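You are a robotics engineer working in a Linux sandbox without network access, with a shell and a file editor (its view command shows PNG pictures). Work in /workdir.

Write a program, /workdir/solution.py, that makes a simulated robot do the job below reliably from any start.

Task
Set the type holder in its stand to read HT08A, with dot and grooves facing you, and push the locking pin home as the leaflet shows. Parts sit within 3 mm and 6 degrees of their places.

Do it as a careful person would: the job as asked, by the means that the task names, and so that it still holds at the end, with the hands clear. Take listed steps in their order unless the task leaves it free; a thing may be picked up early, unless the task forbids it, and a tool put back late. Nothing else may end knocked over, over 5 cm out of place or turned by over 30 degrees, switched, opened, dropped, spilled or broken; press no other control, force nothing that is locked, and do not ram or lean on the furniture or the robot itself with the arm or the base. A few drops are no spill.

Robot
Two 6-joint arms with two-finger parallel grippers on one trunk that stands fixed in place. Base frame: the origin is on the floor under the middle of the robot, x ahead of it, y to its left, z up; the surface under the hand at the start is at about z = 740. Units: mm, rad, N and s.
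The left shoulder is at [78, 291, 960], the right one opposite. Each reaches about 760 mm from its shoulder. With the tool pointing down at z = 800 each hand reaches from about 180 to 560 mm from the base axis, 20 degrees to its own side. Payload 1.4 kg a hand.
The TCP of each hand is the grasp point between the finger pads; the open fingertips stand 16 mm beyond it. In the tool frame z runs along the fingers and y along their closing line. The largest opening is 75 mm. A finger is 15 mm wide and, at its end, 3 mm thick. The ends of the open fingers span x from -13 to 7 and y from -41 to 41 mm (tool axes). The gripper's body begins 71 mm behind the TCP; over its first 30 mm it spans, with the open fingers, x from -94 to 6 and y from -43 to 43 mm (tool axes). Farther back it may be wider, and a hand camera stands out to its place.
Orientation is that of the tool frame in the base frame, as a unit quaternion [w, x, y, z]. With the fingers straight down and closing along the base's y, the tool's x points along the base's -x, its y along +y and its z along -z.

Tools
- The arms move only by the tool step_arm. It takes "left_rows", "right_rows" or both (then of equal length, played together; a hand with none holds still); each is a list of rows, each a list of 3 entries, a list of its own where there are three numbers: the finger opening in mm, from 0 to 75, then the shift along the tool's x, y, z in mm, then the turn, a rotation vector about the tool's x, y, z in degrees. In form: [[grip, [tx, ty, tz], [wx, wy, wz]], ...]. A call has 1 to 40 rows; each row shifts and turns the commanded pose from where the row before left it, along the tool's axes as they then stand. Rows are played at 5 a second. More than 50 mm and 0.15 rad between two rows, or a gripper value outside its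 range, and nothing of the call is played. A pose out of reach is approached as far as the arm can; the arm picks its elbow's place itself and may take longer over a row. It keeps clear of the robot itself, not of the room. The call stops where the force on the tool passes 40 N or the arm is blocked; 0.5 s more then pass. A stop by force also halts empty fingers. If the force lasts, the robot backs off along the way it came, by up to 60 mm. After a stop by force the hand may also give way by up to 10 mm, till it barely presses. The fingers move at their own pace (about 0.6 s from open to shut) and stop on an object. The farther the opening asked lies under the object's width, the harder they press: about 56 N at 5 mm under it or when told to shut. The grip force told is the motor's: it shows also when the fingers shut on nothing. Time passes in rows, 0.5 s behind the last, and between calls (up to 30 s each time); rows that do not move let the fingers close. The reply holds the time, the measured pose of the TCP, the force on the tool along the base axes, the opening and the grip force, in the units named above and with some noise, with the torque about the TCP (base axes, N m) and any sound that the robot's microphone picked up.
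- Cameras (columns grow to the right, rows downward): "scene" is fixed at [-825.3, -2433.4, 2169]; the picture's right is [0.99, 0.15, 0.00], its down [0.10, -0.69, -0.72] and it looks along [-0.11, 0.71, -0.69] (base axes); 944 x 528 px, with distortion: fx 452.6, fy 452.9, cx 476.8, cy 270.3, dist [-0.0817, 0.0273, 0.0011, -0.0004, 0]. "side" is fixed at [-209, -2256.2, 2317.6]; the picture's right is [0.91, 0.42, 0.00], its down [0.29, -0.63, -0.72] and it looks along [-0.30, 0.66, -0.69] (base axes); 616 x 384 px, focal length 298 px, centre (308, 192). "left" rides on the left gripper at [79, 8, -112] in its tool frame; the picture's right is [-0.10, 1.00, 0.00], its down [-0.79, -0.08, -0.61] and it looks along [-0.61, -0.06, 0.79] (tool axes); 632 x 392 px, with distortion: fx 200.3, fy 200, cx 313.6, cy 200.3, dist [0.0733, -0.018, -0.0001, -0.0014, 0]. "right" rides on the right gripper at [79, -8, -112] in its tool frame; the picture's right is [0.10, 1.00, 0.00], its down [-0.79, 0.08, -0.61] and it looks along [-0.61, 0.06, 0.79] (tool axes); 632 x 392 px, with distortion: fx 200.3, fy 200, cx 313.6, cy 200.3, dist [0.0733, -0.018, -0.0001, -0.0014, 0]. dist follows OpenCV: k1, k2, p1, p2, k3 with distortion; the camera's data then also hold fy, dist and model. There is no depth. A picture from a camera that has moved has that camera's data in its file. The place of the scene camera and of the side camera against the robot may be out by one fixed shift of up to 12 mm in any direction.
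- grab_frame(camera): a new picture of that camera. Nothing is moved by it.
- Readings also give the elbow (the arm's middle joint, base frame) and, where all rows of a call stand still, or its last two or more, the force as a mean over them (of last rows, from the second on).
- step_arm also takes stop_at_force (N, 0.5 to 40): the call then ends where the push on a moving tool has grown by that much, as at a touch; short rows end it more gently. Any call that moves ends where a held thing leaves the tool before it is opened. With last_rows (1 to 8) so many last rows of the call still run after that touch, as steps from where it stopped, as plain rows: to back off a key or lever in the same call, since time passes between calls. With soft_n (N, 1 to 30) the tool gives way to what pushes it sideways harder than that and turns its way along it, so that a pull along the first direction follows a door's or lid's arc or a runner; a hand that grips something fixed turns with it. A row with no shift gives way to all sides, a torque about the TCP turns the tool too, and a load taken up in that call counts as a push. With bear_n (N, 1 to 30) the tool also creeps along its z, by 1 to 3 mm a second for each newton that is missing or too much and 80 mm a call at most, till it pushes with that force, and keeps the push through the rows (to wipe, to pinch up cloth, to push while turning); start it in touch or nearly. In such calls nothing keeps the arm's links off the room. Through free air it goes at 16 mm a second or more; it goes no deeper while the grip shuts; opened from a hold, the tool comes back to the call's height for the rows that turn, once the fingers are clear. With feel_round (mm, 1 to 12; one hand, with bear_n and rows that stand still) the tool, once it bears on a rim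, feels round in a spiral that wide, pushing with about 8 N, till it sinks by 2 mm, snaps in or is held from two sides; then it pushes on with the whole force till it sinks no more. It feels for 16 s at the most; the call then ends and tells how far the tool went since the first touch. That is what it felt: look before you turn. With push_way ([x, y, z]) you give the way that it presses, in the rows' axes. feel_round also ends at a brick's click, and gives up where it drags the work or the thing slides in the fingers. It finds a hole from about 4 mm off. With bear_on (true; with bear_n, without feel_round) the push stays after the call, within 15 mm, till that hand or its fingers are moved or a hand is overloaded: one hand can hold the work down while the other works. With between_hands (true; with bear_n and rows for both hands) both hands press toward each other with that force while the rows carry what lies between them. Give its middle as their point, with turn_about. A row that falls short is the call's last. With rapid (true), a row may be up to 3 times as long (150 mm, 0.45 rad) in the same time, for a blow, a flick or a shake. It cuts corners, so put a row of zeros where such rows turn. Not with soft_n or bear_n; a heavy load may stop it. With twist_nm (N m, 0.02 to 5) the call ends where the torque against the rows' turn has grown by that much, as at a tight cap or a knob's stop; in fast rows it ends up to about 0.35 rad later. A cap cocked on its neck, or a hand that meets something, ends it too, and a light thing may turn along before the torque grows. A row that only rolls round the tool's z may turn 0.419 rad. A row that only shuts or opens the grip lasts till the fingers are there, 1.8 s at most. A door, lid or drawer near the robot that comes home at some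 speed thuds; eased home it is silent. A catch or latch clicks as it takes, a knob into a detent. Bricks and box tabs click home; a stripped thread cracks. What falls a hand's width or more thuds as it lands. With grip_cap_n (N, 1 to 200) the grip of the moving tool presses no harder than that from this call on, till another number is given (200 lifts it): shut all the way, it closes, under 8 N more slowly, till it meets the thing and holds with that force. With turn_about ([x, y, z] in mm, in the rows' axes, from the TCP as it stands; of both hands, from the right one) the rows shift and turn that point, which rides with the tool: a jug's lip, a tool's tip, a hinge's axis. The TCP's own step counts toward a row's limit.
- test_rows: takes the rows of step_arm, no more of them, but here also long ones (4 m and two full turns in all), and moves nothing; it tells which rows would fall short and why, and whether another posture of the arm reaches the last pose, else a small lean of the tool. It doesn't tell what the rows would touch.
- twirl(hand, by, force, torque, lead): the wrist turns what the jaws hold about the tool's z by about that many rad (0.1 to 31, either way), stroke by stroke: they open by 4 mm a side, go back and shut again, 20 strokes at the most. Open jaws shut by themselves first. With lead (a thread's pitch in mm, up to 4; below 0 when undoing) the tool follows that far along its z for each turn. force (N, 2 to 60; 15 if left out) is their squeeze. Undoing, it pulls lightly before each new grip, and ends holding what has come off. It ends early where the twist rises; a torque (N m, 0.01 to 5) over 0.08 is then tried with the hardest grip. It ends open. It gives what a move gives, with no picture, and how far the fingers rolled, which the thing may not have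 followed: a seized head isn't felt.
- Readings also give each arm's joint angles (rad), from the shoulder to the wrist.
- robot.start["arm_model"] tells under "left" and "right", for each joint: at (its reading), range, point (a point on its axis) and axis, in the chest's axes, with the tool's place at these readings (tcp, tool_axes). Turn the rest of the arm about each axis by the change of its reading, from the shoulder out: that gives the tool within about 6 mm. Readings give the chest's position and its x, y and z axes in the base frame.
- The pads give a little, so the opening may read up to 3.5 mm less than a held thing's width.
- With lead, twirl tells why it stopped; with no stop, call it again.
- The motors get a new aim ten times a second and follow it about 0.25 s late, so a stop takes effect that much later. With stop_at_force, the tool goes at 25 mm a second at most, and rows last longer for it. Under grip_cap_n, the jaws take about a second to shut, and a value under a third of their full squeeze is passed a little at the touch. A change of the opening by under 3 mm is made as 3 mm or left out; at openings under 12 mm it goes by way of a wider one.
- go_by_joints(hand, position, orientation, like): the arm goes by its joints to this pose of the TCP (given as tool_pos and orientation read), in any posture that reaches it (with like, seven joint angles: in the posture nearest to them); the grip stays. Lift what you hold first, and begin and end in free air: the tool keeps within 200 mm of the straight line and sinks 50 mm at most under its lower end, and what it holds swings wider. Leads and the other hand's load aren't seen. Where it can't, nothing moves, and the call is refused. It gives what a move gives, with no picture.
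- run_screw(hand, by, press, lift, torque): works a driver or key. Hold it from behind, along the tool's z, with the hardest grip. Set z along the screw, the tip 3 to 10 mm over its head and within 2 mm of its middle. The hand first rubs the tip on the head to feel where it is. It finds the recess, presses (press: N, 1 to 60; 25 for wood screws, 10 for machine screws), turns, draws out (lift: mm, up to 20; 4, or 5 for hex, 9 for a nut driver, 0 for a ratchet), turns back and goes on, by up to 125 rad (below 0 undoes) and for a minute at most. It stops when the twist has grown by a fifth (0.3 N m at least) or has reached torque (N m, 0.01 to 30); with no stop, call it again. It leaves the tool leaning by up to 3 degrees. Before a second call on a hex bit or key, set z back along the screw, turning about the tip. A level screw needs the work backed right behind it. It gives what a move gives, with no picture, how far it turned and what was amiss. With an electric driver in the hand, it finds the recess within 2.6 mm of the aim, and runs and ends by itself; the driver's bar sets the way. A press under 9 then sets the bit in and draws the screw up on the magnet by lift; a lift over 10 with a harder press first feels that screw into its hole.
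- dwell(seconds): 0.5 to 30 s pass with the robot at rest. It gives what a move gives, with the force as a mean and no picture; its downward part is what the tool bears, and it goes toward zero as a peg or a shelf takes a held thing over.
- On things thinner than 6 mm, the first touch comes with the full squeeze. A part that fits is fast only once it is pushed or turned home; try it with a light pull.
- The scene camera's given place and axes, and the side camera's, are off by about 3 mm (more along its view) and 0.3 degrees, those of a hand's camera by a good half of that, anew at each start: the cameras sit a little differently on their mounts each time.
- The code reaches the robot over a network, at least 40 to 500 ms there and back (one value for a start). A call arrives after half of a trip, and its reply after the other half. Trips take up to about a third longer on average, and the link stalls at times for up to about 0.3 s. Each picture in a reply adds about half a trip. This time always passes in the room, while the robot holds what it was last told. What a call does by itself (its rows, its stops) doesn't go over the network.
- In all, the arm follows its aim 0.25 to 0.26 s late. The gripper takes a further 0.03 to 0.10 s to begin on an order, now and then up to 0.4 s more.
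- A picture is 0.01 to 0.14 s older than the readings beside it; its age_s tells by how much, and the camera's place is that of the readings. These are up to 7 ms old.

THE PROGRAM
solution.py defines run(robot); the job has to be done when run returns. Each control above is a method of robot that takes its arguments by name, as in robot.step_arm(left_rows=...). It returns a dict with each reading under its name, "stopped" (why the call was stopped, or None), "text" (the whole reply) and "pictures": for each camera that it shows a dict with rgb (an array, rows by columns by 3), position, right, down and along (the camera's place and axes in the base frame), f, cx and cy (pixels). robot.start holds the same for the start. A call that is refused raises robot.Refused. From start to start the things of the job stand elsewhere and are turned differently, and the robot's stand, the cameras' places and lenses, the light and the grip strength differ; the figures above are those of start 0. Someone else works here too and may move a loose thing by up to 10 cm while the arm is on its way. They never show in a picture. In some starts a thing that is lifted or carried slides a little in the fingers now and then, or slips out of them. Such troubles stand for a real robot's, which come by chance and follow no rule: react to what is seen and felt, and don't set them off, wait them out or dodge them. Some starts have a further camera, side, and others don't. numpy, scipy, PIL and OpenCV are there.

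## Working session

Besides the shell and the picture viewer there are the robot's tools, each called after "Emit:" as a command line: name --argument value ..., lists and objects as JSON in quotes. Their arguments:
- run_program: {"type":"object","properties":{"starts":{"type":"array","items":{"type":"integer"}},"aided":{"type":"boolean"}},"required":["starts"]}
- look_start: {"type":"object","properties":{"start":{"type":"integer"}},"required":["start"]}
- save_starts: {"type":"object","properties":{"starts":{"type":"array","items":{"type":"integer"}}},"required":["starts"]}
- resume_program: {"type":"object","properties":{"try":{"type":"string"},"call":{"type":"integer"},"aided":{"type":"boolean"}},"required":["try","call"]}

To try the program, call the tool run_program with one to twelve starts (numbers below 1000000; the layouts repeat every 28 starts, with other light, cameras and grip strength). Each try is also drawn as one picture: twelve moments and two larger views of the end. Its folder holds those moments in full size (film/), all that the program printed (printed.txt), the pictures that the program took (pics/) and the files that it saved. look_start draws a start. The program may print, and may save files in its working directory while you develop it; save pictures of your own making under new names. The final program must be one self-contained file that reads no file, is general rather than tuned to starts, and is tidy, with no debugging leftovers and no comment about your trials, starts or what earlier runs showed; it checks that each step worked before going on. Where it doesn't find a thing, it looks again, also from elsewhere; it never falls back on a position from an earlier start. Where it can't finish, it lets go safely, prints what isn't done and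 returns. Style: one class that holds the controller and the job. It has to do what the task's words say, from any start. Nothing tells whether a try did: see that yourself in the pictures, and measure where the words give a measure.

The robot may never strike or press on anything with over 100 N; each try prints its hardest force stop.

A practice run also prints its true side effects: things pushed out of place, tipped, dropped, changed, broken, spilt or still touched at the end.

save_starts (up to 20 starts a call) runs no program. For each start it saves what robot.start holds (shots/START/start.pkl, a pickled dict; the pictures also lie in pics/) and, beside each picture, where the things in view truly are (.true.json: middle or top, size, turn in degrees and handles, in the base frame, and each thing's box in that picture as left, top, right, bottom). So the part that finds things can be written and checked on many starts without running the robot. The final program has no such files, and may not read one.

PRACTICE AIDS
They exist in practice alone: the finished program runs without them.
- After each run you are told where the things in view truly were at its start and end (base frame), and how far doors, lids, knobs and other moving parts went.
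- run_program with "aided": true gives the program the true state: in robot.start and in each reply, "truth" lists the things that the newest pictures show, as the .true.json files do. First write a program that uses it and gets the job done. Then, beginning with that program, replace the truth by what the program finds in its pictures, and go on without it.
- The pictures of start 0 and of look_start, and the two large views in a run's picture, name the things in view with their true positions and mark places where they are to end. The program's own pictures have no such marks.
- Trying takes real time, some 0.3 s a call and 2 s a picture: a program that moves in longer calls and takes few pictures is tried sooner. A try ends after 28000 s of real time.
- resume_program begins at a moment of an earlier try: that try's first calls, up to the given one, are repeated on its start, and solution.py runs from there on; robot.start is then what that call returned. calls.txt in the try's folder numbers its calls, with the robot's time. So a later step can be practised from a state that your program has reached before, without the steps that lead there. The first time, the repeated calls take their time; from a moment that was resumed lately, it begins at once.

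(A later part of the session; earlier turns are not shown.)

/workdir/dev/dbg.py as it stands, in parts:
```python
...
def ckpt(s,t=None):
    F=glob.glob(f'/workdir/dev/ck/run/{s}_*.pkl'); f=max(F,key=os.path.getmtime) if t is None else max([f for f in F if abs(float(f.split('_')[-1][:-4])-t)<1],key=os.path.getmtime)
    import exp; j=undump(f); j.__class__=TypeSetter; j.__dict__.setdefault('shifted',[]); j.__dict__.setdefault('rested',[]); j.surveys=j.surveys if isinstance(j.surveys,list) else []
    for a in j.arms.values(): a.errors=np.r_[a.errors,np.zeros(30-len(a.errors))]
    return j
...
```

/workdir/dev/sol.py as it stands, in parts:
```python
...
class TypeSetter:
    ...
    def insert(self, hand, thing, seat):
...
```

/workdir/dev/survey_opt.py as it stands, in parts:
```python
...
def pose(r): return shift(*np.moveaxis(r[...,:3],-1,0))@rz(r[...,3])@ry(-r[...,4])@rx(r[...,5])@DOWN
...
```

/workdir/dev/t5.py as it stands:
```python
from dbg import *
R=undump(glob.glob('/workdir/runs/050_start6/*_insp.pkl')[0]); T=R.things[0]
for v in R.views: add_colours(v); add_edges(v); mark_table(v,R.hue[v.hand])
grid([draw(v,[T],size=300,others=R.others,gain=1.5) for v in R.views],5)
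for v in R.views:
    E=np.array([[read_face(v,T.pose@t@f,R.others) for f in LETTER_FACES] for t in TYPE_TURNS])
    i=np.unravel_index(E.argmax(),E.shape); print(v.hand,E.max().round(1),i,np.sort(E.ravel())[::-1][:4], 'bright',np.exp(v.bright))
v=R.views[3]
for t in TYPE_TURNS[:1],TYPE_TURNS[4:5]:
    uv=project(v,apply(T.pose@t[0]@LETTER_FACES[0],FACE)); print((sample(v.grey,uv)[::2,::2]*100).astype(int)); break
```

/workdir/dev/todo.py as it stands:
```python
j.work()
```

```bash
cd /workdir && cat dev/exp.py | head -150; cat src/f_read.py
```

```text
from dbg import *
import traceback,warnings; warnings.filterwarnings("ignore","Gimbal")
class Counted:
    def __init__(s,r,n=0): s.r=r; s.start=r.start; s.n=n; s.Refused=r.Refused; s.T={}
    def __getattr__(s,n):
        def f(**kw):
            s.n+=1; o=getattr(s.r,n)(**kw); s.last=o
            if n=='grab_frame' and o.get('truth'): s.T={NAMES.get(t['name'],t['name']):t for t in o['truth']}
            if n=='test_rows' and ('short' in o['text'] and 'no row' not in o['text'].lower()): print('   test_rows',o['text'][:200].replace(chr(10),' | '))
            if o.get('stopped'): print('   !! stopped',o['stopped'],'call',s.n)
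            return o
        return f
def f1(v): return '['+' '.join(f'{x:.1f}' for x in v)+']'
KEEP=False
class X(TypeSetter):
    before=None
    def say(s,*a): print(f'[{s.robot.n} t{s.reply["clock"]:.0f}]',*a,file=LOG,flush=True)
    def advance(s,name):
        s.ck(name); return super().advance(name)
    def ck(s,name):
        r=s.robot; s.robot=None; s.n0=r.n; rep=s.reply; s.reply={k:v for k,v in rep.items() if k not in('pictures','truth')}
        dump(s,f'/workdir/dev/ck/run/{os.getcwd().split("start")[-1]}_{rep["clock"]:.1f}.pkl'); s.robot=r
        s.say('== CK',name)
    def take_stock(s):
        if s.room: return
        super().take_stock(); s.say('stock',' '.join(f'{n}:{t.agreement:.2f}'+('' if t.sure else '?') for n,t in s.parts.items()),'unread',len(s.unread()),'stand',ps(s.stand.pose))
    def lay_down(s,h): s.say('!! lay_down'); super().lay_down(h)
    def best_plan(s,T,seats,only=None):
        p=super().best_plan(T,seats,only)
        if p: s.say('plan',T.name,p.hand,f'c{p.cost:.1f} o{p.opening:.0f}'+(f' SKEW{p.skew.round()}' if np.isfinite(p.opening) and np.any(p.skew) else ''),gdesc(p.grasp),f'low {f1(p.seat.low)}' if p.seat else 'rest '+(ps(p.rest) if p.rest is not None else 'ANY'))
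        else: s.say('plan NONE',T.name,ps(T.pose))
        return p
    def shot(s,tag,views,things,centre=None,keep=False):
        if KEEP or keep: dump(Record(views=[Record(**{k:x for k,x in v.__dict__.items() if k in('pose','lens','rgb','clear','hand')}) for v in views],things=things,others=s.others(*things),truth=s.robot.T.get(things[0].name),before=X.before,hue={h:a.hue for h,a in s.arms.items()},tools={h:s.tool(h) for h in HANDS},stand=s.stand.pose),f'{s.robot.n:03d}_{tag}.pkl')
        grid([draw(v,things,size=400,centre=centre or things[0],pad=22,others=s.others(*things),dots=tag!='insp',gain=1.6 if tag=='insp' else 1) for v in views],3,f'{s.robot.n:03d}_{tag}.png')
    def check_place(s,hand,T,reach):
        X.before=b=T.pose
        try: return super().check_place(hand,T,reach)
        finally: s.shot('place',[X.seen],[T]); s.say('  place',f1(twist_between(X.seen.reckoned@inv(s.arms[hand].mount),X.seen.pose@inv(s.arms[hand].mount))*[1,1,1,57,57,57]),f'a{T.agreement:.2f} n{T.samples:.0f}',f1(twist_between(b,T.pose)*[1,1,1,57,57,57]))
    all=[]; log=None
    def look(s,hand): s.__class__.seen=super().look(hand); X.all=X.all[-3:]+[s.seen]; X.log is not None and X.log.append(s.seen); return s.seen
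    def two_views(s,*a):
        V=super().two_views(*a); X.V=V
        if len(V)<2: s.say('  ONE VIEW'); s.keep('oneview',a)
        return V
    def keep(s,tag,extra=None):
        r=s.robot; s.robot=None; s.reply={k:v for k,v in s.reply.items() if k not in('pictures','truth')}
        dump((s,extra),f'{r.n:03d}_{tag}.pkl'); s.robot=r
    def measure_grip(s,hand,points,axis,anchored,*a):
        T=s.arms[hand].held; b=T.grip; X.before=T.pose; g=super().measure_grip(hand,points,axis,anchored,*a)
        s.say('  grip',f'w{s.opening(hand)} a{T.agreement:.2f}','anch',*[f'{getattr(v,"agreement",0):.2f}' for v in X.V],'slip',f1(twist_between(b,T.grip)*[1,1,1,57,57,57]),'corr',f1(twist_between(T.grip,g)*[1,1,1,57,57,57]))
        T.pose=s.tool(hand)@g; s.shot('grip',X.V,[T]+(s.fixed if anchored else []))
        if T.shape is TYPE or T.agreement<0.42:
            dump(Record(views=[Record(**{k:x for k,x in v.__dict__.items() if k in('pose','lens','rgb','clear','hand','trusted')}) for v in X.V],thing=T,before=b,others=s.others(),mount=true_mount(s.arms[hand]),anchored=anchored,again=bool(a and a[0]),width=s.opening(hand)),f'{s.robot.n:03d}_mg.pkl')
        return g
    seat=None
    def play(s,hand,aims):
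        try: super().play(hand,aims)
        except Trouble: s.say('PLAY',ps(aims[-1]),s.reply['stopped'],[l for l in s.reply['text'].split(chr(10)) if 'reach' in l],s.arm_gap(hand,[s.tool(hand)])); raise
    def renew_aim(s,hand):
        a=s.arms[hand]; was=a.astray; t=s.tool(hand); super().renew_aim(hand)
        if was: s.say('  !! renew',not a.astray,f1(twist_between(t,s.tool(hand))*[1,1,1,57,57,57]))
    def follow(s,hand,poses,force=np.zeros(3),*a,**k):
        super().follow(hand,poses,force,*a,**k); T=s.arms[hand].held
        if sys._getframe(1).f_code.co_name=='push': s.say('    push',len(poses),f1(force),f1(sys._getframe(2).f_locals['tip']()[:3,3]),s.reply[hand+'_ft_force'])
        if X.seat and T and np.any(force):
            g=sys._getframe(2).f_locals.get('grip',T.grip); P=inv(X.seat.hole)@s.tool(hand)@g@X.seat.foot
            X.stages.append(f1(apply(P,X.seat.low)-X.seat.low)+f'{np.array(s.reply[hand+"_ft_force"])@X.seat.hole[:3,2]:.0f}')
    def lead_in(s,hand,T,seat,grip):
        X.stages=[]; X.seat=seat; ok=None
        try: ok=super().lead_in(hand,T,seat,grip); return ok
        finally: s.say('  lead',ok,' '.join(X.stages).replace('  ',' ').replace('[ ','[')); X.seat=None
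    def let_go(s,hand):
        T=s.arms[hand].held; f=sys._getframe(1)
        super().let_go(hand)
    def touch_down(s,hand,tool,way,depths,short):
        r=super().touch_down(hand,tool,way,depths,short); s.say('  down',r,f'{(s.tool(hand)[:3,3]-tool[:3,3])@way:.1f}',s.reply[hand+'_ft_force']); return r
    def find_bore(s,hand,seat,grip):
        n=s.robot.n; ok=super().find_bore(hand,seat,grip); s.say('  bore',ok is not None,'calls',s.robot.n-n,f1((inv(seat.hole)@s.tool(hand)@grip@seat.foot)[:3,3])); return ok
    def drive(s,hand,seat,grip):
        n=s.robot.n; super().drive(hand,seat,grip); s.say('  drive calls',s.robot.n-n,f1((inv(seat.hole)@s.tool(hand)@grip@seat.foot)[:3,3]))
    def check_seat(s,T,seat,views):
        X.all=list(views)
        try: super().check_seat(T,seat,views)
        finally:
            t=s.robot.T.get(T.name); s.say('  seat',f'a{T.agreement:.2f}',[round(float(v.agreement),2) for v in X.all],f1(twist_between(seat_pose(seat,-seat.depth),T.pose)*[1,1,1,57,57,57]),t and (t['centre'],t['yaw'],t['tilt']) or '')
            s.shot('seat',X.all,[T]+[o for o in s.fixed if o is not T])
    def find(s,name):
        super().find(name); s.say('  find',name,name in s.parts and ps(s.parts[name].pose),'unread',len(s.unread()))
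    def inspect(s,T):
        X.log=[]; r=super().inspect(T); V=X.log; X.log=None
        if V:
            s.shot('insp',V,[T],keep=True); s.say('  elev',[int(np.degrees(np.arcsin(unit(v.pose[:3,3]-T.pose[:3,3])[2]))) for v in V],[int(norm(v.pose[:3,3]-T.pose[:3,3])) for v in V])
        s.say('  inspect',T.name,r,f'a{T.agreement:.2f} e{getattr(T,"evidence",0):.0f}',ps(T.pose)); return r
    def attempt(s,action,*a):
        def logged(*a):
            try: return action(*a)
            except Trouble as e: s.say('!!',e); raise
            except Exception: s.say('!!!! EXC'); traceback.print_exc(file=LOG); raise
        if action==s.recover:
            try: logged()
            except Exception: pass
        else: super().attempt(logged,*a)
def run(robot):
    global T0,LOG; T0=time.time(); LOG=open('log.txt','w'); out=sys.stdout; sys.stdout=open('prints.txt','w') if 'work' in open('/workdir/dev/todo.py').read() else LOG
    if robot.start.get('clock',0)>0:
        F=glob.glob(f'/workdir/dev/ck/run/{os.getcwd().split("start")[-1]}_*.pkl'); c=robot.start['clock']; gap=lambda f:abs(float(f.split('_')[-1][:-4])-c)
        best=min(map(gap,F)); f=max([f for f in F if gap(f)<best+1.5],key=os.path.getmtime); print('resume',c,f)
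        j=undump(f); j.__dict__.setdefault('shifted',[]); j.__dict__.setdefault('rested',[]); j.surveys=j.surveys if isinstance(j.surveys,list) else []; j.robot=Counted(robot,j.n0); j.note(robot.start); [(a.masks.clear(),a.__dict__.setdefault('stops',0),a.__dict__.setdefault('astray',False),a.__dict__.setdefault('ends',arm_geometry(robot.start['arm_model'][h] if 'arm_model' in robot.start else pickle.load(open('/workdir/shots/0/start.pkl','rb'))['arm_model'][h]).ends)) for h,a in j.arms.items()]
    else: j=X(Counted(robot))
    try: exec(open('/workdir/dev/todo.py').read(),{**globals(),'j':j})
    except Exception: traceback.print_exc(file=LOG)
    j.say('end',round(time.time()-T0)); sys.stdout=out


# ---------------------------------------------------------------- reading the types

WORD = "HT08A"
READABLE = 18
PEN = 1.05  # half the width of a stroke


def oval(y, wide, high):
    angles = np.linspace(0, 2 * np.pi, 17)
    return list(zip(wide * np.cos(angles), y + high * np.sin(angles)))


STROKES = {"H": [[(-3.2, -4.4), (-3.2, 4.4)], [(3.2, -4.4), (3.2, 4.4)], [(-3.2, 0), (3.2, 0)]],
           "T": [[(-3.5, 4.3), (3.5, 4.3)], [(0, 4.3), (0, -4.4)]],
           "0": [oval(0, 2.8, 4.4)],
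           "8": [oval(2.3, 2.2, 2.1), oval(-2.1, 2.6, 2.3)],
           "A": [[(-4.1, -4.3), (0, 4.5), (4.1, -4.3)], [(-2.7, -1.5), (2.7, -1.5)]],
           "V": [[(-3.7, 4.5), (0, -4.4), (3.7, 4.5)]],
           "M": [[(-3.8, -4.4), (-3.8, 4.4), (0, -0.5), (3.8, 4.4), (3.8, -4.4)]],
           "X": [[(-3.9, -4.4), (3.9, 4.4)], [(-3.9, 4.4), (3.9, -4.4)]]}
LETTERS = "".join(STROKES)
TYPE_TURNS = (rx((0, 180))[:, None] @ rz((0, 90, 180, 270))).reshape(-1, 4, 4)
LETTER_FACES = (shift(z=21.5), shift(0, -7, 8) @ rx(90))
FACE = lattice(*[np.arange(-12, 12) + 0.5] * 2, [0]).reshape(24, 24, 3) * 0.8


def segments(letter):
    return [(np.r_[a, 0], np.r_[b, 0]) for stroke in STROKES[letter] for a, b in zip(stroke, stroke[1:])]


def ink_distance(letter, P):
    return cKDTree(np.vstack([spaced(a, b, 0.3) for a, b in segments(letter)])).query(P)[0] - PEN


def letter_edges(letter):
    """The outlines of a type's letters, on its top and its front."""
    edges = []
    for a, b in segments(letter):
        count = round(norm(b - a) / 1.2) or 1
        for out in np.outer((-1, 1), np.cross(EZ, unit(b - a))):
            edges += [[a + (b - a) * (k + 0.5) / count + PEN * out, unit(b - a), EZ, EZ, out] for k in range(count)]
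    edges = np.array(edges)
    edges = edges[ink_distance(letter, edges[:, 0] + 0.3 * edges[:, 4]) > 0.25]
    return np.vstack([edges @ face[:3, :3].T + np.outer(np.eye(5)[0], face[:3, 3]) for face in LETTER_FACES])


def face_patterns():
    """The spectra of the letters and of what lies beyond each side of their face."""
    patterns = [np.clip(0.5 - ink_distance(letter, FACE) / 0.8, 0, 1) for letter in LETTERS]
    patterns += [np.clip(0.5 + (side * FACE[..., k] - 7) / 0.8, 0, 1) for k in (0, 1) for side in (-1, 1)]
    return np.fft.rfft2(np.pad(patterns, ((0, 0), (8, 8), (8, 8)), mode="edge"))


PATTERNS = face_patterns()
LETTERED = {letter: make_shape([TYPE.edges, letter_edges(letter)], TYPE.boxes) for letter in LETTERS}


def detailed(thing):
    """A thing's shape with all the edges that are known of it."""
    return LETTERED[thing.name] if thing.shape is TYPE and thing.sure else thing.shape


def read_face(view, face, others):
    """Evidence for each letter on a face, against its being blank."""
    corners = apply(face, lattice((-5, 5), (-5, 5), [0.5]))
    if unit(view.pose[:3, 3] - face[:3, 3]) @ face[:3, 2] < 0.25 or not in_sight(view, corners, others).all():
        return np.zeros(len(LETTERS))
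    uv = project(view, apply(face, FACE))
    J = np.stack([uv[13, 12] - uv[12, 12], uv[12, 13] - uv[12, 12]], axis=1)
    waves = np.stack(np.meshgrid(np.fft.fftfreq(40), np.fft.rfftfreq(40), indexing="ij"), axis=-1)
    fading = np.exp(-0.5 * (2 * np.pi * 0.75 * norm(waves @ np.linalg.inv(J))) ** 2)
    patterns = np.fft.irfft2(PATTERNS * fading)[:, 12:28, 12:28].reshape(len(PATTERNS), -1)
    nudges = lattice(*[np.arange(-3, 4) * 0.4] * 2)
    seen = sample(view.grey, uv[4:20, 4:20].reshape(-1, 2) + nudges[:, None], cv2.INTER_CUBIC)
    plain = np.linalg.qr(np.c_[patterns[len(LETTERS):].T, np.ones(256)])[0]
    letters, seen = (A - A @ plain @ plain.T for A in (patterns[:len(LETTERS)], seen))
    overlap, power = seen @ letters.T, np.sum(letters ** 2, axis=1)
    contrast = np.maximum(overlap / power, 0.3)
    total = np.sum(seen ** 2, axis=1, keepdims=True) + 256 * 0.02 ** 2
    left = 1 - (2 * contrast * overlap - contrast ** 2 * power) / total
    details = min(256 * abs(np.linalg.det(J)), 200) / 15
    return np.max(-details * np.log(left) - 0.6 * norm(nudges)[:, None] ** 2, axis=0)


def read_view(view, pose, others):
    """Evidence for each way round of a type at a pose, and each letter."""
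    return np.array([sum(read_face(view, pose @ turn @ face, others) for face in LETTER_FACES) for turn in TYPE_TURNS])


def read_type(thing, evidence, others):
    """Adds evidence to what is known of a type, and turns its pose so that its letters are on top and in front."""
    tally = thing.tally + evidence + np.zeros((len(TYPE_TURNS), len(LETTERS)))
    taken = [other.name for other in others if other.sure]
    scores = tally - [8 * (letter in taken) for letter in LETTERS]
    turn, letter = np.unravel_index(scores.argmax(), scores.shape)
    thing.pose, thing.name, thing.evidence = thing.pose @ TYPE_TURNS[turn], LETTERS[letter], scores.max()
    thing.tally = tally[angle_between((TYPE_TURNS[turn] @ TYPE_TURNS)[:, None], TYPE_TURNS).argmin(axis=1)]
    thing.sure = thing.evidence > max(READABLE, np.sort(scores.ravel())[-2] + 9)


def as_shown(thing, view, others):
    """A thing as one picture shows it, which may be a little out of place."""
    return refit(sighting(thing.shape, thing.pose), [view], spread(2, 0.5), across_view(view, thing.pose[:3, 3], 4),
                 others, reaches=(2, 1.5, 1.5), wobble=0.01)


def type_poses(seed, black, views, others):
    """Likely poses of a type that covers the seed: standing, lying or leaning."""
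    steps = np.arange(-3, 4) * 2.5
    spots, along = seed[:2] + lattice(steps, steps), shift(z=np.arange(-16, 17, 4))
    families = [(shift(*spots.T, TABLE + 21.5 + floor), range(0, 90, 15), 2) for floor in (0, PLATE)]
    lying = shift(*spots[::2].T, TABLE + 7)[:, None, None] @ pointing(10, 0, 0)[:18, None]
    tilted = shift(*(seed + lattice(*[steps[1:-1]] * 3)[::2]).T)[:, None, None] @ pointing(15)[:, None]
    families += [(lying @ ry(90) @ along, [0], 3), (tilted @ ry(90) @ along, range(0, 90, 30), 4)]
    shell = np.array([(15 * np.cos(a), 15 * np.sin(a), z) for z in (-12, 0, 12) for a in np.arange(6) + 0.5])
    likely, others = [], [other for other in others if norm(other.pose[:3, 3] - seed) < other.shape.radius + 30]
    for poses, rolls, count in families:
        poses = poses.reshape(-1, 4, 4)
        line = apply(poses, np.outer(np.linspace(-17, 17, 5), EZ))
        fill = at_voxels(black, line, 1).mean(axis=1) - (line[..., 2].min(axis=1) < TABLE + 2)
        poses, fill = poses[np.argsort(-fill)[:1500]], np.sort(fill)[::-1][:1500]
        fill -= 0.4 * at_voxels(black, apply(poses, shell), 1).mean(axis=1)
        poses = distinct(poses, fill, 150 // len(rolls), np.outer((-20, 20), EZ), 3)
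        poses = (poses[:, None] @ rz(rolls)).reshape(-1, 4, 4)
        scores = edge_score(TYPE.edges[::4], poses, views, 1, others)
        likely.append(distinct(poses, scores, count, TYPE.skin[::12], 14))
    rounds = [(1.2, 4, 1), (1, 3, 0), (0.6, 2, 0)]
    poses, scores = climb(TYPE.edges[::3], np.concatenate(likely), views, rounds, tries=25, others=others)
    return distinct(poses, scores, 3, np.outer((-20, 20), EZ), 4)


def find_types(views, votes, region, others, tries=26):
    """Everything in the region that may be a type, best first."""
    black = votes[BLACK] / (votes.sum(axis=0) + 0.5) * region * ~inside_things(others, 1)
    peaks, found = ndimage.gaussian_filter(black, 1), []
    for _ in range(tries):
        if peaks.max() < 0.35:
            break
        seed = VOXELS[peaks.argmax()]
        peaks[(norm(VOXELS - seed) < 12).reshape(GRID)] = 0
        near, known = views_of(views, seed), [*others, *(thing for thing in found if thing.evidence > READABLE)]
        fits = [refit(sighting(TYPE, pose), near, others=known, reaches=(3, 2, 1.5, 1.5))
                for pose in type_poses(seed, ndimage.gaussian_filter(black, 0.6), near, known)]
        for thing in fits:
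            read_type(thing, sum(read_view(view, thing.pose, known) for view in near), known)
        found.append(max(fits, key=merit))
        peaks[inside_things(found[-1:], 6)] = 0
        black[inside_things(found[-1:], 2)] *= found[-1].evidence < READABLE
    found.sort(key=merit, reverse=True)
    solid = [other for other in others if other.shape in (TYPE, HOLDER, STAND)]
    return [thing for i, thing in enumerate(found)
            if all(overlap(thing, other) < (0.5 if other.shape is HOLDER else 0.15) for other in found[:i] + solid)]


def merit(thing):
    return thing.evidence + 100 * thing.agreement


def overlap(thing, other):
    inner = lattice((-4, 4), (-4, 4), (-18, -9, 0, 9, 18))
    return np.mean(box_distance(apply(inv(other.pose) @ thing.pose, inner), other.shape.boxes) < 0)
```

```bash
cd /workdir && cat dev/dbg.py; cat /tmp/t5.py; ls runs/100_start66 | head -30
```

```text
import sys,pickle,time,os
sys.path.insert(0,'/workdir/dev')
from sol import *
np.set_printoptions(precision=2,suppress=True,linewidth=190)
DOWN=ry(180)
class Logged:
    def __init__(s,r): s.r=r; s.start=r.start; s.log=[('start',{},r.start)]; s.Refused=r.Refused
    def __getattr__(s,n):
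        def f(**kw):
            o=getattr(s.r,n)(**kw); s.log.append((n,kw,o)); return o
        return f
    def save(s): pickle.dump(s.log,open('log.pkl','wb'))
class Fake:
    class Refused(Exception): pass
    def __init__(s,L): s.start=L[0][2]
    def grab_frame(s,camera): return s.next
def load(run):
    import glob
    d=glob.glob(f'/workdir/runs/{int(run):03d}_*')[0] if str(run).isdigit() else run
    L=pickle.load(open(d+'/log.pkl','rb'))
    if L[0][2].get('clock',0)>0: L[0]=('start',{},pickle.load(open('/workdir/shots/%d/start.pkl'%int(d.split('start')[-1]),'rb')))
    r=Fake(L); j=TypeSetter(r); j.dir=d; j.L=L
    return j
def views(j,upto=None):
    j.views=[]
    for i,(n,kw,o) in enumerate(j.L[1:],1):
        if 'clock' in o: j.note(o)
        if n=='grab_frame':
            j.robot.next=o; v=TypeSetter.look(j,kw['camera']); v.call=i; v.truth=o.get('truth'); j.views.append(v)
            if upto and len(j.views)>=upto: break
    return j.views
def showcal(j):
    for h,a in j.arms.items():
        p=a.errors; print(h,'off',np.degrees(p[:6]),'mount',p[6:9],np.degrees(p[9:12]),'sag',np.degrees(p[12:18]),'back',np.degrees(p[18:24]),'base',p[24:27],np.degrees(p[27:29]))
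def grid(ims,cols=3,out='/workdir/pics/m.png'):
    ims=[np.dstack([i]*3) if i.ndim==2 else i for i in ims]
    rows=[ims[i:i+cols] for i in range(0,len(ims),cols)]
    rows=[np.hstack([np.pad(i,((0,max(j.shape[0] for j in r)-i.shape[0]),(0,3),(0,0))) for i in r]) for r in rows if r]
    W=max(r.shape[1] for r in rows); cv2.imwrite(out,np.vstack([np.pad(r,((0,3),(0,W-r.shape[1]),(0,0))) for r in rows])[...,::-1].astype(np.uint8))
def euler(M): return Rotation.from_matrix(M[:3,:3]).as_euler('xyz',True)
def draw(v,things,size=460,pad=14,gain=1.,dots=True,centre=None,others=()):
    U=[project(v,outline(detailed(t),t.pose,v,[o for o in [*things,*others] if o is not t])[0]) for t in things]
    A=project(v,np.vstack([apply(t.pose,t.shape.skin) for t in (things if centre is None else [centre])])); A=A[A[:,0]>-900]
    if not len(A): return np.zeros((size,size,3),np.uint8)
    c=(A.min(0)+A.max(0))/2;h=(A.max(0)-A.min(0)).max()/2+pad; s=size/2/h
    W=np.array([[s,0,s*(h-c[0])],[0,s,s*(h-c[1])]]);im=cv2.warpAffine(v.rgb,W,(size,size),flags=cv2.INTER_CUBIC)
    im=np.clip(255*(im/255.*gain)**(0.8 if gain>1 else 1),0,255).astype(np.uint8)
    if dots:
      for u,col in zip(U,[(0,255,0),(255,255,0),(255,0,255),(0,255,255)]*9):
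        for p in u@W[:,:2].T+W[:,2]: cv2.circle(im,tuple(int(x) for x in p*16),12,col,-1,cv2.LINE_AA,4)
    return im
thing=sighting
def seterr(j,f='/workdir/dev/err11.pkl'):
    for h,(e,hue) in pickle.load(open(f,'rb')).items(): j.arms[h].errors=e; j.arms[h].hue=hue
    return j
def ps(M): return f'{M[:3,3]} {euler(M)}'
import glob
SETS={int(d.split('start')[-1]):d for d in sorted(glob.glob('/workdir/runs/01[789]_*')) if os.path.exists(d+'/log.pkl') and os.path.getsize(d+'/log.pkl')>1e7}
NAMES={'figure eight type':'8','figure zero type':'0','type holder':'holder','locking pin':'pin',**{f'letter {c} type':c.upper() for c in 'ahtvmx'}}
def dataset(s,fresh=False):
    j=load(SETS[s]); V=views(j); f=f'/workdir/dev/ck/cal{s}.pkl'
    if fresh or not os.path.exists(f):
        t=time.time(); j.calibrate(V)
        pickle.dump(({h:(a.errors,a.hue) for h,a in j.arms.items()},[v.scatter for v in V]),open(f,'wb'))
    E,S=pickle.load(open(f,'rb'))
    for h,(e,hue) in E.items(): j.arms[h].errors=e; j.arms[h].hue=hue
    for v,sc in zip(V,S): v.scatter=sc; place_view(j.arms[v.hand],v); mark_table(v,j.arms[v.hand].hue)
    j.T={NAMES.get(t['name'],t['name']):t for v in V for t in v.truth}
    return j,V
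PAL=np.array([(0,0,60),(200,200,200),(200,120,40),(0,0,0),(255,255,0),(255,0,0),(0,140,255),(0,200,0)],np.uint8)
def topimg(a,lo,hi,k=2.2):
    im=cv2.applyColorMap(np.clip((a[::-1,::-1]-lo)/(hi-lo)*255,0,255).astype(np.uint8),cv2.COLORMAP_TURBO)[...,::-1]
    return cv2.resize(im,None,fx=k,fy=k,interpolation=cv2.INTER_NEAREST)
def tilt(M): return np.degrees(np.arccos(np.clip(M[2,2],-1,1)))
def nearest(j,p):
    n=min(j.T,key=lambda n:norm(np.array(j.T[n]['centre'])-p)); return n,np.round(p-j.T[n]['centre'],1)
def basics(s,fresh=False):
    j,V=dataset(s); f=f'/workdir/dev/ck/bas{s}.pkl'; W=vote(V); solid,ext=hull(W)
    if fresh or not os.path.exists(f):
        st=find_fixture(STAND,V,solid,ext,25); H=find_holder(V,solid,ext,[st]); P=find_pin(V,W,ext,[st,H]); pickle.dump([t.pose for t in (st,H,P)],open(f,'wb'))
    B=[thing(sh,p) for sh,p in zip((STAND,HOLDER,PIN),pickle.load(open(f,'rb')))]
    return j,V,W,solid,ext,B

def stocked(s,fresh=False):
    f=f'/workdir/dev/ck/stock{s}.pkl'
    if fresh or not os.path.exists(f):
        j,V=dataset(s); j.survey=lambda: V; j.calibrate=lambda v: None; t=time.time(); j.take_stock(); print('stock',round(time.time()-t,1))
        del j.survey,j.calibrate,j.views,j.L; j.robot=None; j.reply={k:v for k,v in j.reply.items() if k!='pictures'}; dump(j,f)
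    return undump(f)
SHAPES=dict(TYPE=TYPE,HOLDER=HOLDER,STAND=STAND,PIN=PIN,TYPE_BLOCK=TYPE_BLOCK,HOLDER_BLOCK=HOLDER_BLOCK)
def dump(o,f):
    class P(pickle.Pickler):
        def persistent_id(s,x): return next((k for k,v in SHAPES.items() if v is x),None)
    with open(f,'wb') as h: P(h).dump(o)
def undump(f):
    class U(pickle.Unpickler):
        def persistent_load(s,k): return SHAPES[k]
    return U(open(f,'rb')).load()
def gdesc(G): return f"{G[:3,3]+PAD*G[:3,2]} x{G[:3,0].round(1)} z{G[:3,2].round(1)}"
def ckpt(s,t=None):
    F=glob.glob(f'/workdir/dev/ck/run/{s}_*.pkl'); f=max(F,key=os.path.getmtime) if t is None else max([f for f in F if abs(float(f.split('_')[-1][:-4])-t)<1],key=os.path.getmtime)
    import exp; j=undump(f); j.__class__=TypeSetter; j.__dict__.setdefault('shifted',[]); j.__dict__.setdefault('rested',[]); j.surveys=j.surveys if isinstance(j.surveys,list) else []
    for a in j.arms.values(): a.errors=np.r_[a.errors,np.zeros(30-len(a.errors))]
    return j
def why(j,T):
    for h in HANDS:
        G=T.shape.grasps; e=j.effort(h,T.pose@G); k=np.isfinite(e); out=[h,'effort',k.sum()]
        if k.any():
            t=T.pose@G[k]; P,r=j.body(h,t,round(T.shape.size[1]+8),None); d=j.distance(P,[T])-r; b=d.min(1).argmax()
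            out+=['best room',d[b].min().round(1),'at',P[b,d[b].argmin()],'room only',(room_distance(j.room,P)-r).min(1).max().round(1),'access',np.isfinite(j.access(h,T,T.pose,G)[0]).sum()]
        print(*out)

def to_rays(lens, uv):
    target = (np.asarray(uv, float) - lens.centre) / lens.f
    xy = target.copy()
    for _ in range(8):
        xy += 0.9 * (target - np.stack(distort(lens, xy[..., 0], xy[..., 1]), axis=-1))
    return np.concatenate([xy, np.ones(xy.shape[:-1] + (1,))], axis=-1)


def rays(view, uv):
    return unit(to_rays(view.lens, uv) @ view.pose[:3, :3].T)


def at_height(view, uv, z):
    d = rays(view, uv)
    return view.pose[:3, 3] + d * ((z - view.pose[2, 3]) / np.minimum(d[..., 2], -1e-3))[..., None]



def repic(j,d,names,widths):
    """Rebuilds views from a run's pictures; names holds one picture of each hand."""
    import json
    P={}
    for n in names:
        p=json.load(open(f'{d}/pics/{n}.json')); p['rgb']=cv2.imread(f'{d}/pics/{n}.png')[...,::-1].copy(); h=n.split('_')[1]; P[h]=p
        a=j.arms[h]; a.q=solve_joints(a,camera_pose(p)@inv(a.mount))[0]; j.reply[h+'_width']=widths[h]
    j.robot=Record(grab_frame=lambda camera:{'pictures':P})
    return [j.look(n.split('_')[1]) for n in names]
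import sys; sys.path.insert(0,'/workdir/dev')
from dbg import *
import json,re
def reviews(j,d,names,nudge=True):
    V=[]
    for n in names:
        p=json.load(open(f'{d}/pics/{n}.json')); p['rgb']=cv2.imread(f'{d}/pics/{n}.png')[...,::-1].copy(); h=n.split('_')[1]
        a=j.arms[h]; a.q=solve_joints(a,camera_pose(p)@inv(a.mount))[0]; j.reply[h+'_width']=75; a.lag=np.zeros(6)
        o=other_hand(h); j.arms[o].q=solve_joints(j.arms[o],PARKED[o][0])[0]
        j.robot=Record(grab_frame=lambda camera:{'pictures':{h:p}}); V.append(j.look(h))
    return V
def picnames(d): return [os.path.basename(f)[:-4] for f in sorted(glob.glob(d+'/pics/*.png')) if f.endswith(('left.png','right.png'))]
if __name__=='__main__':
    d='runs/091_start47'; j=ckpt(47,118); N=picnames(d)[2:22]; V=reviews(j,d,N)
    H=sighting(TYPE,shift(502+5.3,84-5,769.5)@rz(38))
    near=views_of(V,H.pose[:3,3]); print(len(near))
    grid([draw(v,[H],size=250,pad=22,dots=False,gain=1.3) for v in near][:12],4)
120_place.png
122_place.png
133_grip.png
142_place.png
144_place.png
159_grip.png
162_grip.png
162_mg.pkl
181_seat.png
183_place.png
185_place.png
194_grip.png
194_mg.pkl
194_oneview.pkl
206_place.png
208_place.png
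218_grip.png
218_mg.pkl
221_grip.png
221_mg.pkl
237_seat.png
239_place.png
241_place.png
256_grip.png
256_mg.pkl
261_grip.png
261_mg.pkl
278_seat.png
calls.txt
film
```

```bash
cd /workdir && cat > /tmp/a.py <<'E'
import sys; sys.path.insert(0,'/workdir/dev'); sys.path.insert(0,'/tmp')
from t5 import *
for t in (229,561,1130):
    j=ckpt(66,t)
    print(t,[(th.name, th.pose[:3,3].round(), round(th.agreement,2), round(getattr(th,'evidence',0)), th.sure) for th in j.things if th.shape is TYPE])
E
python3 /tmp/a.py; ./L 69 | cut -c1-200 | grep -v -E 'place|down' | tail -50
```

```text
229 [('H', array([ 347., -201.,  761.]), np.float64(0.52), 233, np.True_), ('T', array([226., -43., 761.]), np.float64(0.57), 222, np.True_), ('M', array([328., 184., 766.]), np.float64(0.66), 203, np.True_), ('A', array([506., 214., 761.]), np.float64(0.58), 158, np.True_), ('X', array([285., 136., 767.]), np.float64(0.69), 121, np.True_), ('8', array([ 414., -129.,  761.]), np.float64(0.68), 108, np.False_)]
561 [('H', array([414.,  92., 817.]), np.float64(0.55), 233, np.True_), ('T', array([414.,  75., 818.]), np.float64(0.52), 222, np.True_), ('M', array([328., 184., 766.]), np.float64(0.66), 203, np.True_), ('A', array([506., 214., 761.]), np.float64(0.58), 158, np.True_), ('X', array([285., 136., 767.]), np.float64(0.69), 121, np.True_), ('8', array([ 414., -129.,  761.]), np.float64(0.68), 108, np.False_)]
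1130 [('H', array([414.,  92., 817.]), np.float64(0.55), 233, np.True_), ('T', array([414.,  75., 818.]), np.float64(0.52), 222, np.True_), ('M', array([328., 184., 766.]), np.float64(0.66), 203, np.True_), ('A', array([506., 214., 761.]), np.float64(0.58), 158, np.True_), ('V', array([287., 206., 767.]), np.float64(0.65), 108, np.True_), ('X', array([294., 115., 767.]), np.float64(0.66), 92, np.True_), ('8', array([193., -23., 762.]), np.float64(0.58), 21, np.False_)]
[101 t242]   seat a0.71 [0.51, 0.54] [-0.3 -0.4 -0.1 0.2 -0.4 -0.1] 
[101 t242] == CK H
[101 t242] plan H left c4.0 o30 [ 0.  0. 11.] x[-0.9  0.  -0.3] z[ 0.3  0.  -0.9] low [7.0 -7.0 0.0]
[121 t281]   grip w13.3 a0.60 anch 0.67 0.63 slip [0.1 -0.6 2.2 1.2 0.4 -0.7] corr [-0.0 1.3 -3.5 0.3 -0.2 0.1]
[124 t284]   grip w13.3 a0.54 anch 0.61 0.63 slip [0.5 0.2 -1.1 0.1 -0.1 -0.2] corr [0.1 0.4 -1.2 0.1 0.1 0.1]
[135 t310]   lead True [-7.1 1.6 -2.1]4 [1.2 -0.7 -2.8]0 [2.2 -1.4 -6.3]-1 [1.1 -0.6 -11.2]4 [0.6 -0.5 -19.4]7
[143 t326]   seat a0.69 [0.64, 0.65] [0.2 0.3 0.7 -0.6 1.2 -0.2] 
[143 t326] == CK T
[143 t326] plan T left c8.5 o30 [-0. -3. 18.] x[-0.  -1.  -0.2] z[ 0.   0.2 -1. ] low [7.0 -7.0 0.0]
[157 t366]   grip w13.3 a0.69 anch 0.73 0.45 slip [0.8 -0.7 -2.4 1.5 -0.9 0.8] corr [2.9 -1.3 0.4 -0.3 0.5 0.3]
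[158 t371] == CK T
[158 t371] plan T left c13.6 oinf [-0.26 -1.52 15.84] x[ 0.  -1.  -0.2] z[-0.   0.2 -1. ] rest [520.  340.  761.5] [0. 0. 0.]
[164 t390]   grip w12.9 a0.65 anch 0.00 0.00 slip [-1.5 -0.3 3.3 -0.1 1.3 -0.3] corr [-0.8 0.3 -0.3 -0.0 -0.1 -0.3]
[176 t411] == CK T
[176 t411] plan T left c5.0 o30 [ 3.  0. 15.] x[-0.9  0.  -0.3] z[ 0.3  0.  -0.9] low [7.0 -7.0 0.0]
[191 t448] PLAY [532.43 327.84 878.96] [-177.15   23.74 -176.57] stopped in row 7 (left hand): the held thing left the tool; the commanded pose is now the measured one [] [489
[191 t448] !! the left arm stopped short: stopped in row 7 (left hand): the held thing left the tool; the commanded pose is now the measured one
[194 t454] == CK T
[195 t455]   !! renew True [0.0 0.4 0.0 -0.0 -0.0 0.1]
[205 t479]   find T [526.4  340.15 760.81] [-0.27 -0.11 -7.7 ] unread 0
[205 t479] == CK T
[205 t479] plan T left c5.8 o30 [3. 0. 0.] x[-1.   0.  -0.2] z[ 0.2  0.  -1. ] low [7.0 -7.0 0.0]
[220 t524]   grip w13.3 a0.69 anch 0.64 0.61 slip [-0.5 -0.2 -0.4 0.2 3.7 -0.1] corr [0.1 0.1 -3.2 0.3 0.4 0.0]
[225 t531]   grip w12.9 a0.41 anch 0.63 0.60 slip [0.3 -0.0 -0.1 0.1 0.4 -0.0] corr [-0.4 0.0 0.3 0.3 0.4 0.0]
[232 t549]   lead True [-4.7 3.1 -5.2]4 [1.3 -0.2 -5.7]0 [3.6 -1.3 -12.7]3 [1.3 -0.6 -13.9]3 [1.9 0.1 -10.8]-1
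[240 t566]   seat a0.62 [0.68, 0.63] [0.2 -0.1 0.6 -0.3 0.8 0.2] 
[240 t566] == CK 0
[240 t566] plan 0 left c15.3 o30 [0. 3. 0.] x[0. 1. 0.] z[ 0.  0. -1.] rest [300.  -20.  761.5] [  0.   0. -45.]
[248 t589] PLAY [290.14  20.22 860.9 ] [-177.4     2.18  167.34] stopped in row 11 (left hand): the held thing left the tool; the commanded pose is now the measured one [] [26
[248 t589] !! the left arm stopped short: stopped in row 11 (left hand): the held thing left the tool; the commanded pose is now the measured one
[251 t594] == CK 0
[252 t596]   !! renew True [-0.1 0.1 -0.1 0.0 0.0 0.0]
[264 t622]   find 0 False unread 0
[264 t622] == CK 0
[324 t778]   find 0 False unread 0
[324 t778] == CK 0
[374 t899]   find 0 False unread 0
[374 t899] == CK 0
[425 t1036]   find 0 False unread 1
[425 t1036] == CK 0
[431 t1062]   elev [66, 51, 38] [236, 220, 221]
[431 t1062]   inspect 0 False a0.48 e0 [677.39 361.79 761.33] [-179.82    0.02   -8.52]
[431 t1062]   find 0 False unread 0
[431 t1062] == CK 0
[472 t1157]   find 0 False unread 0
[472 t1157] == CK 0
[513 t1265]   find 0 False unread 0
[513 t1265] == CK 0
[545 t1341]   find 0 False unread 0
[546 t1351] end 705
```

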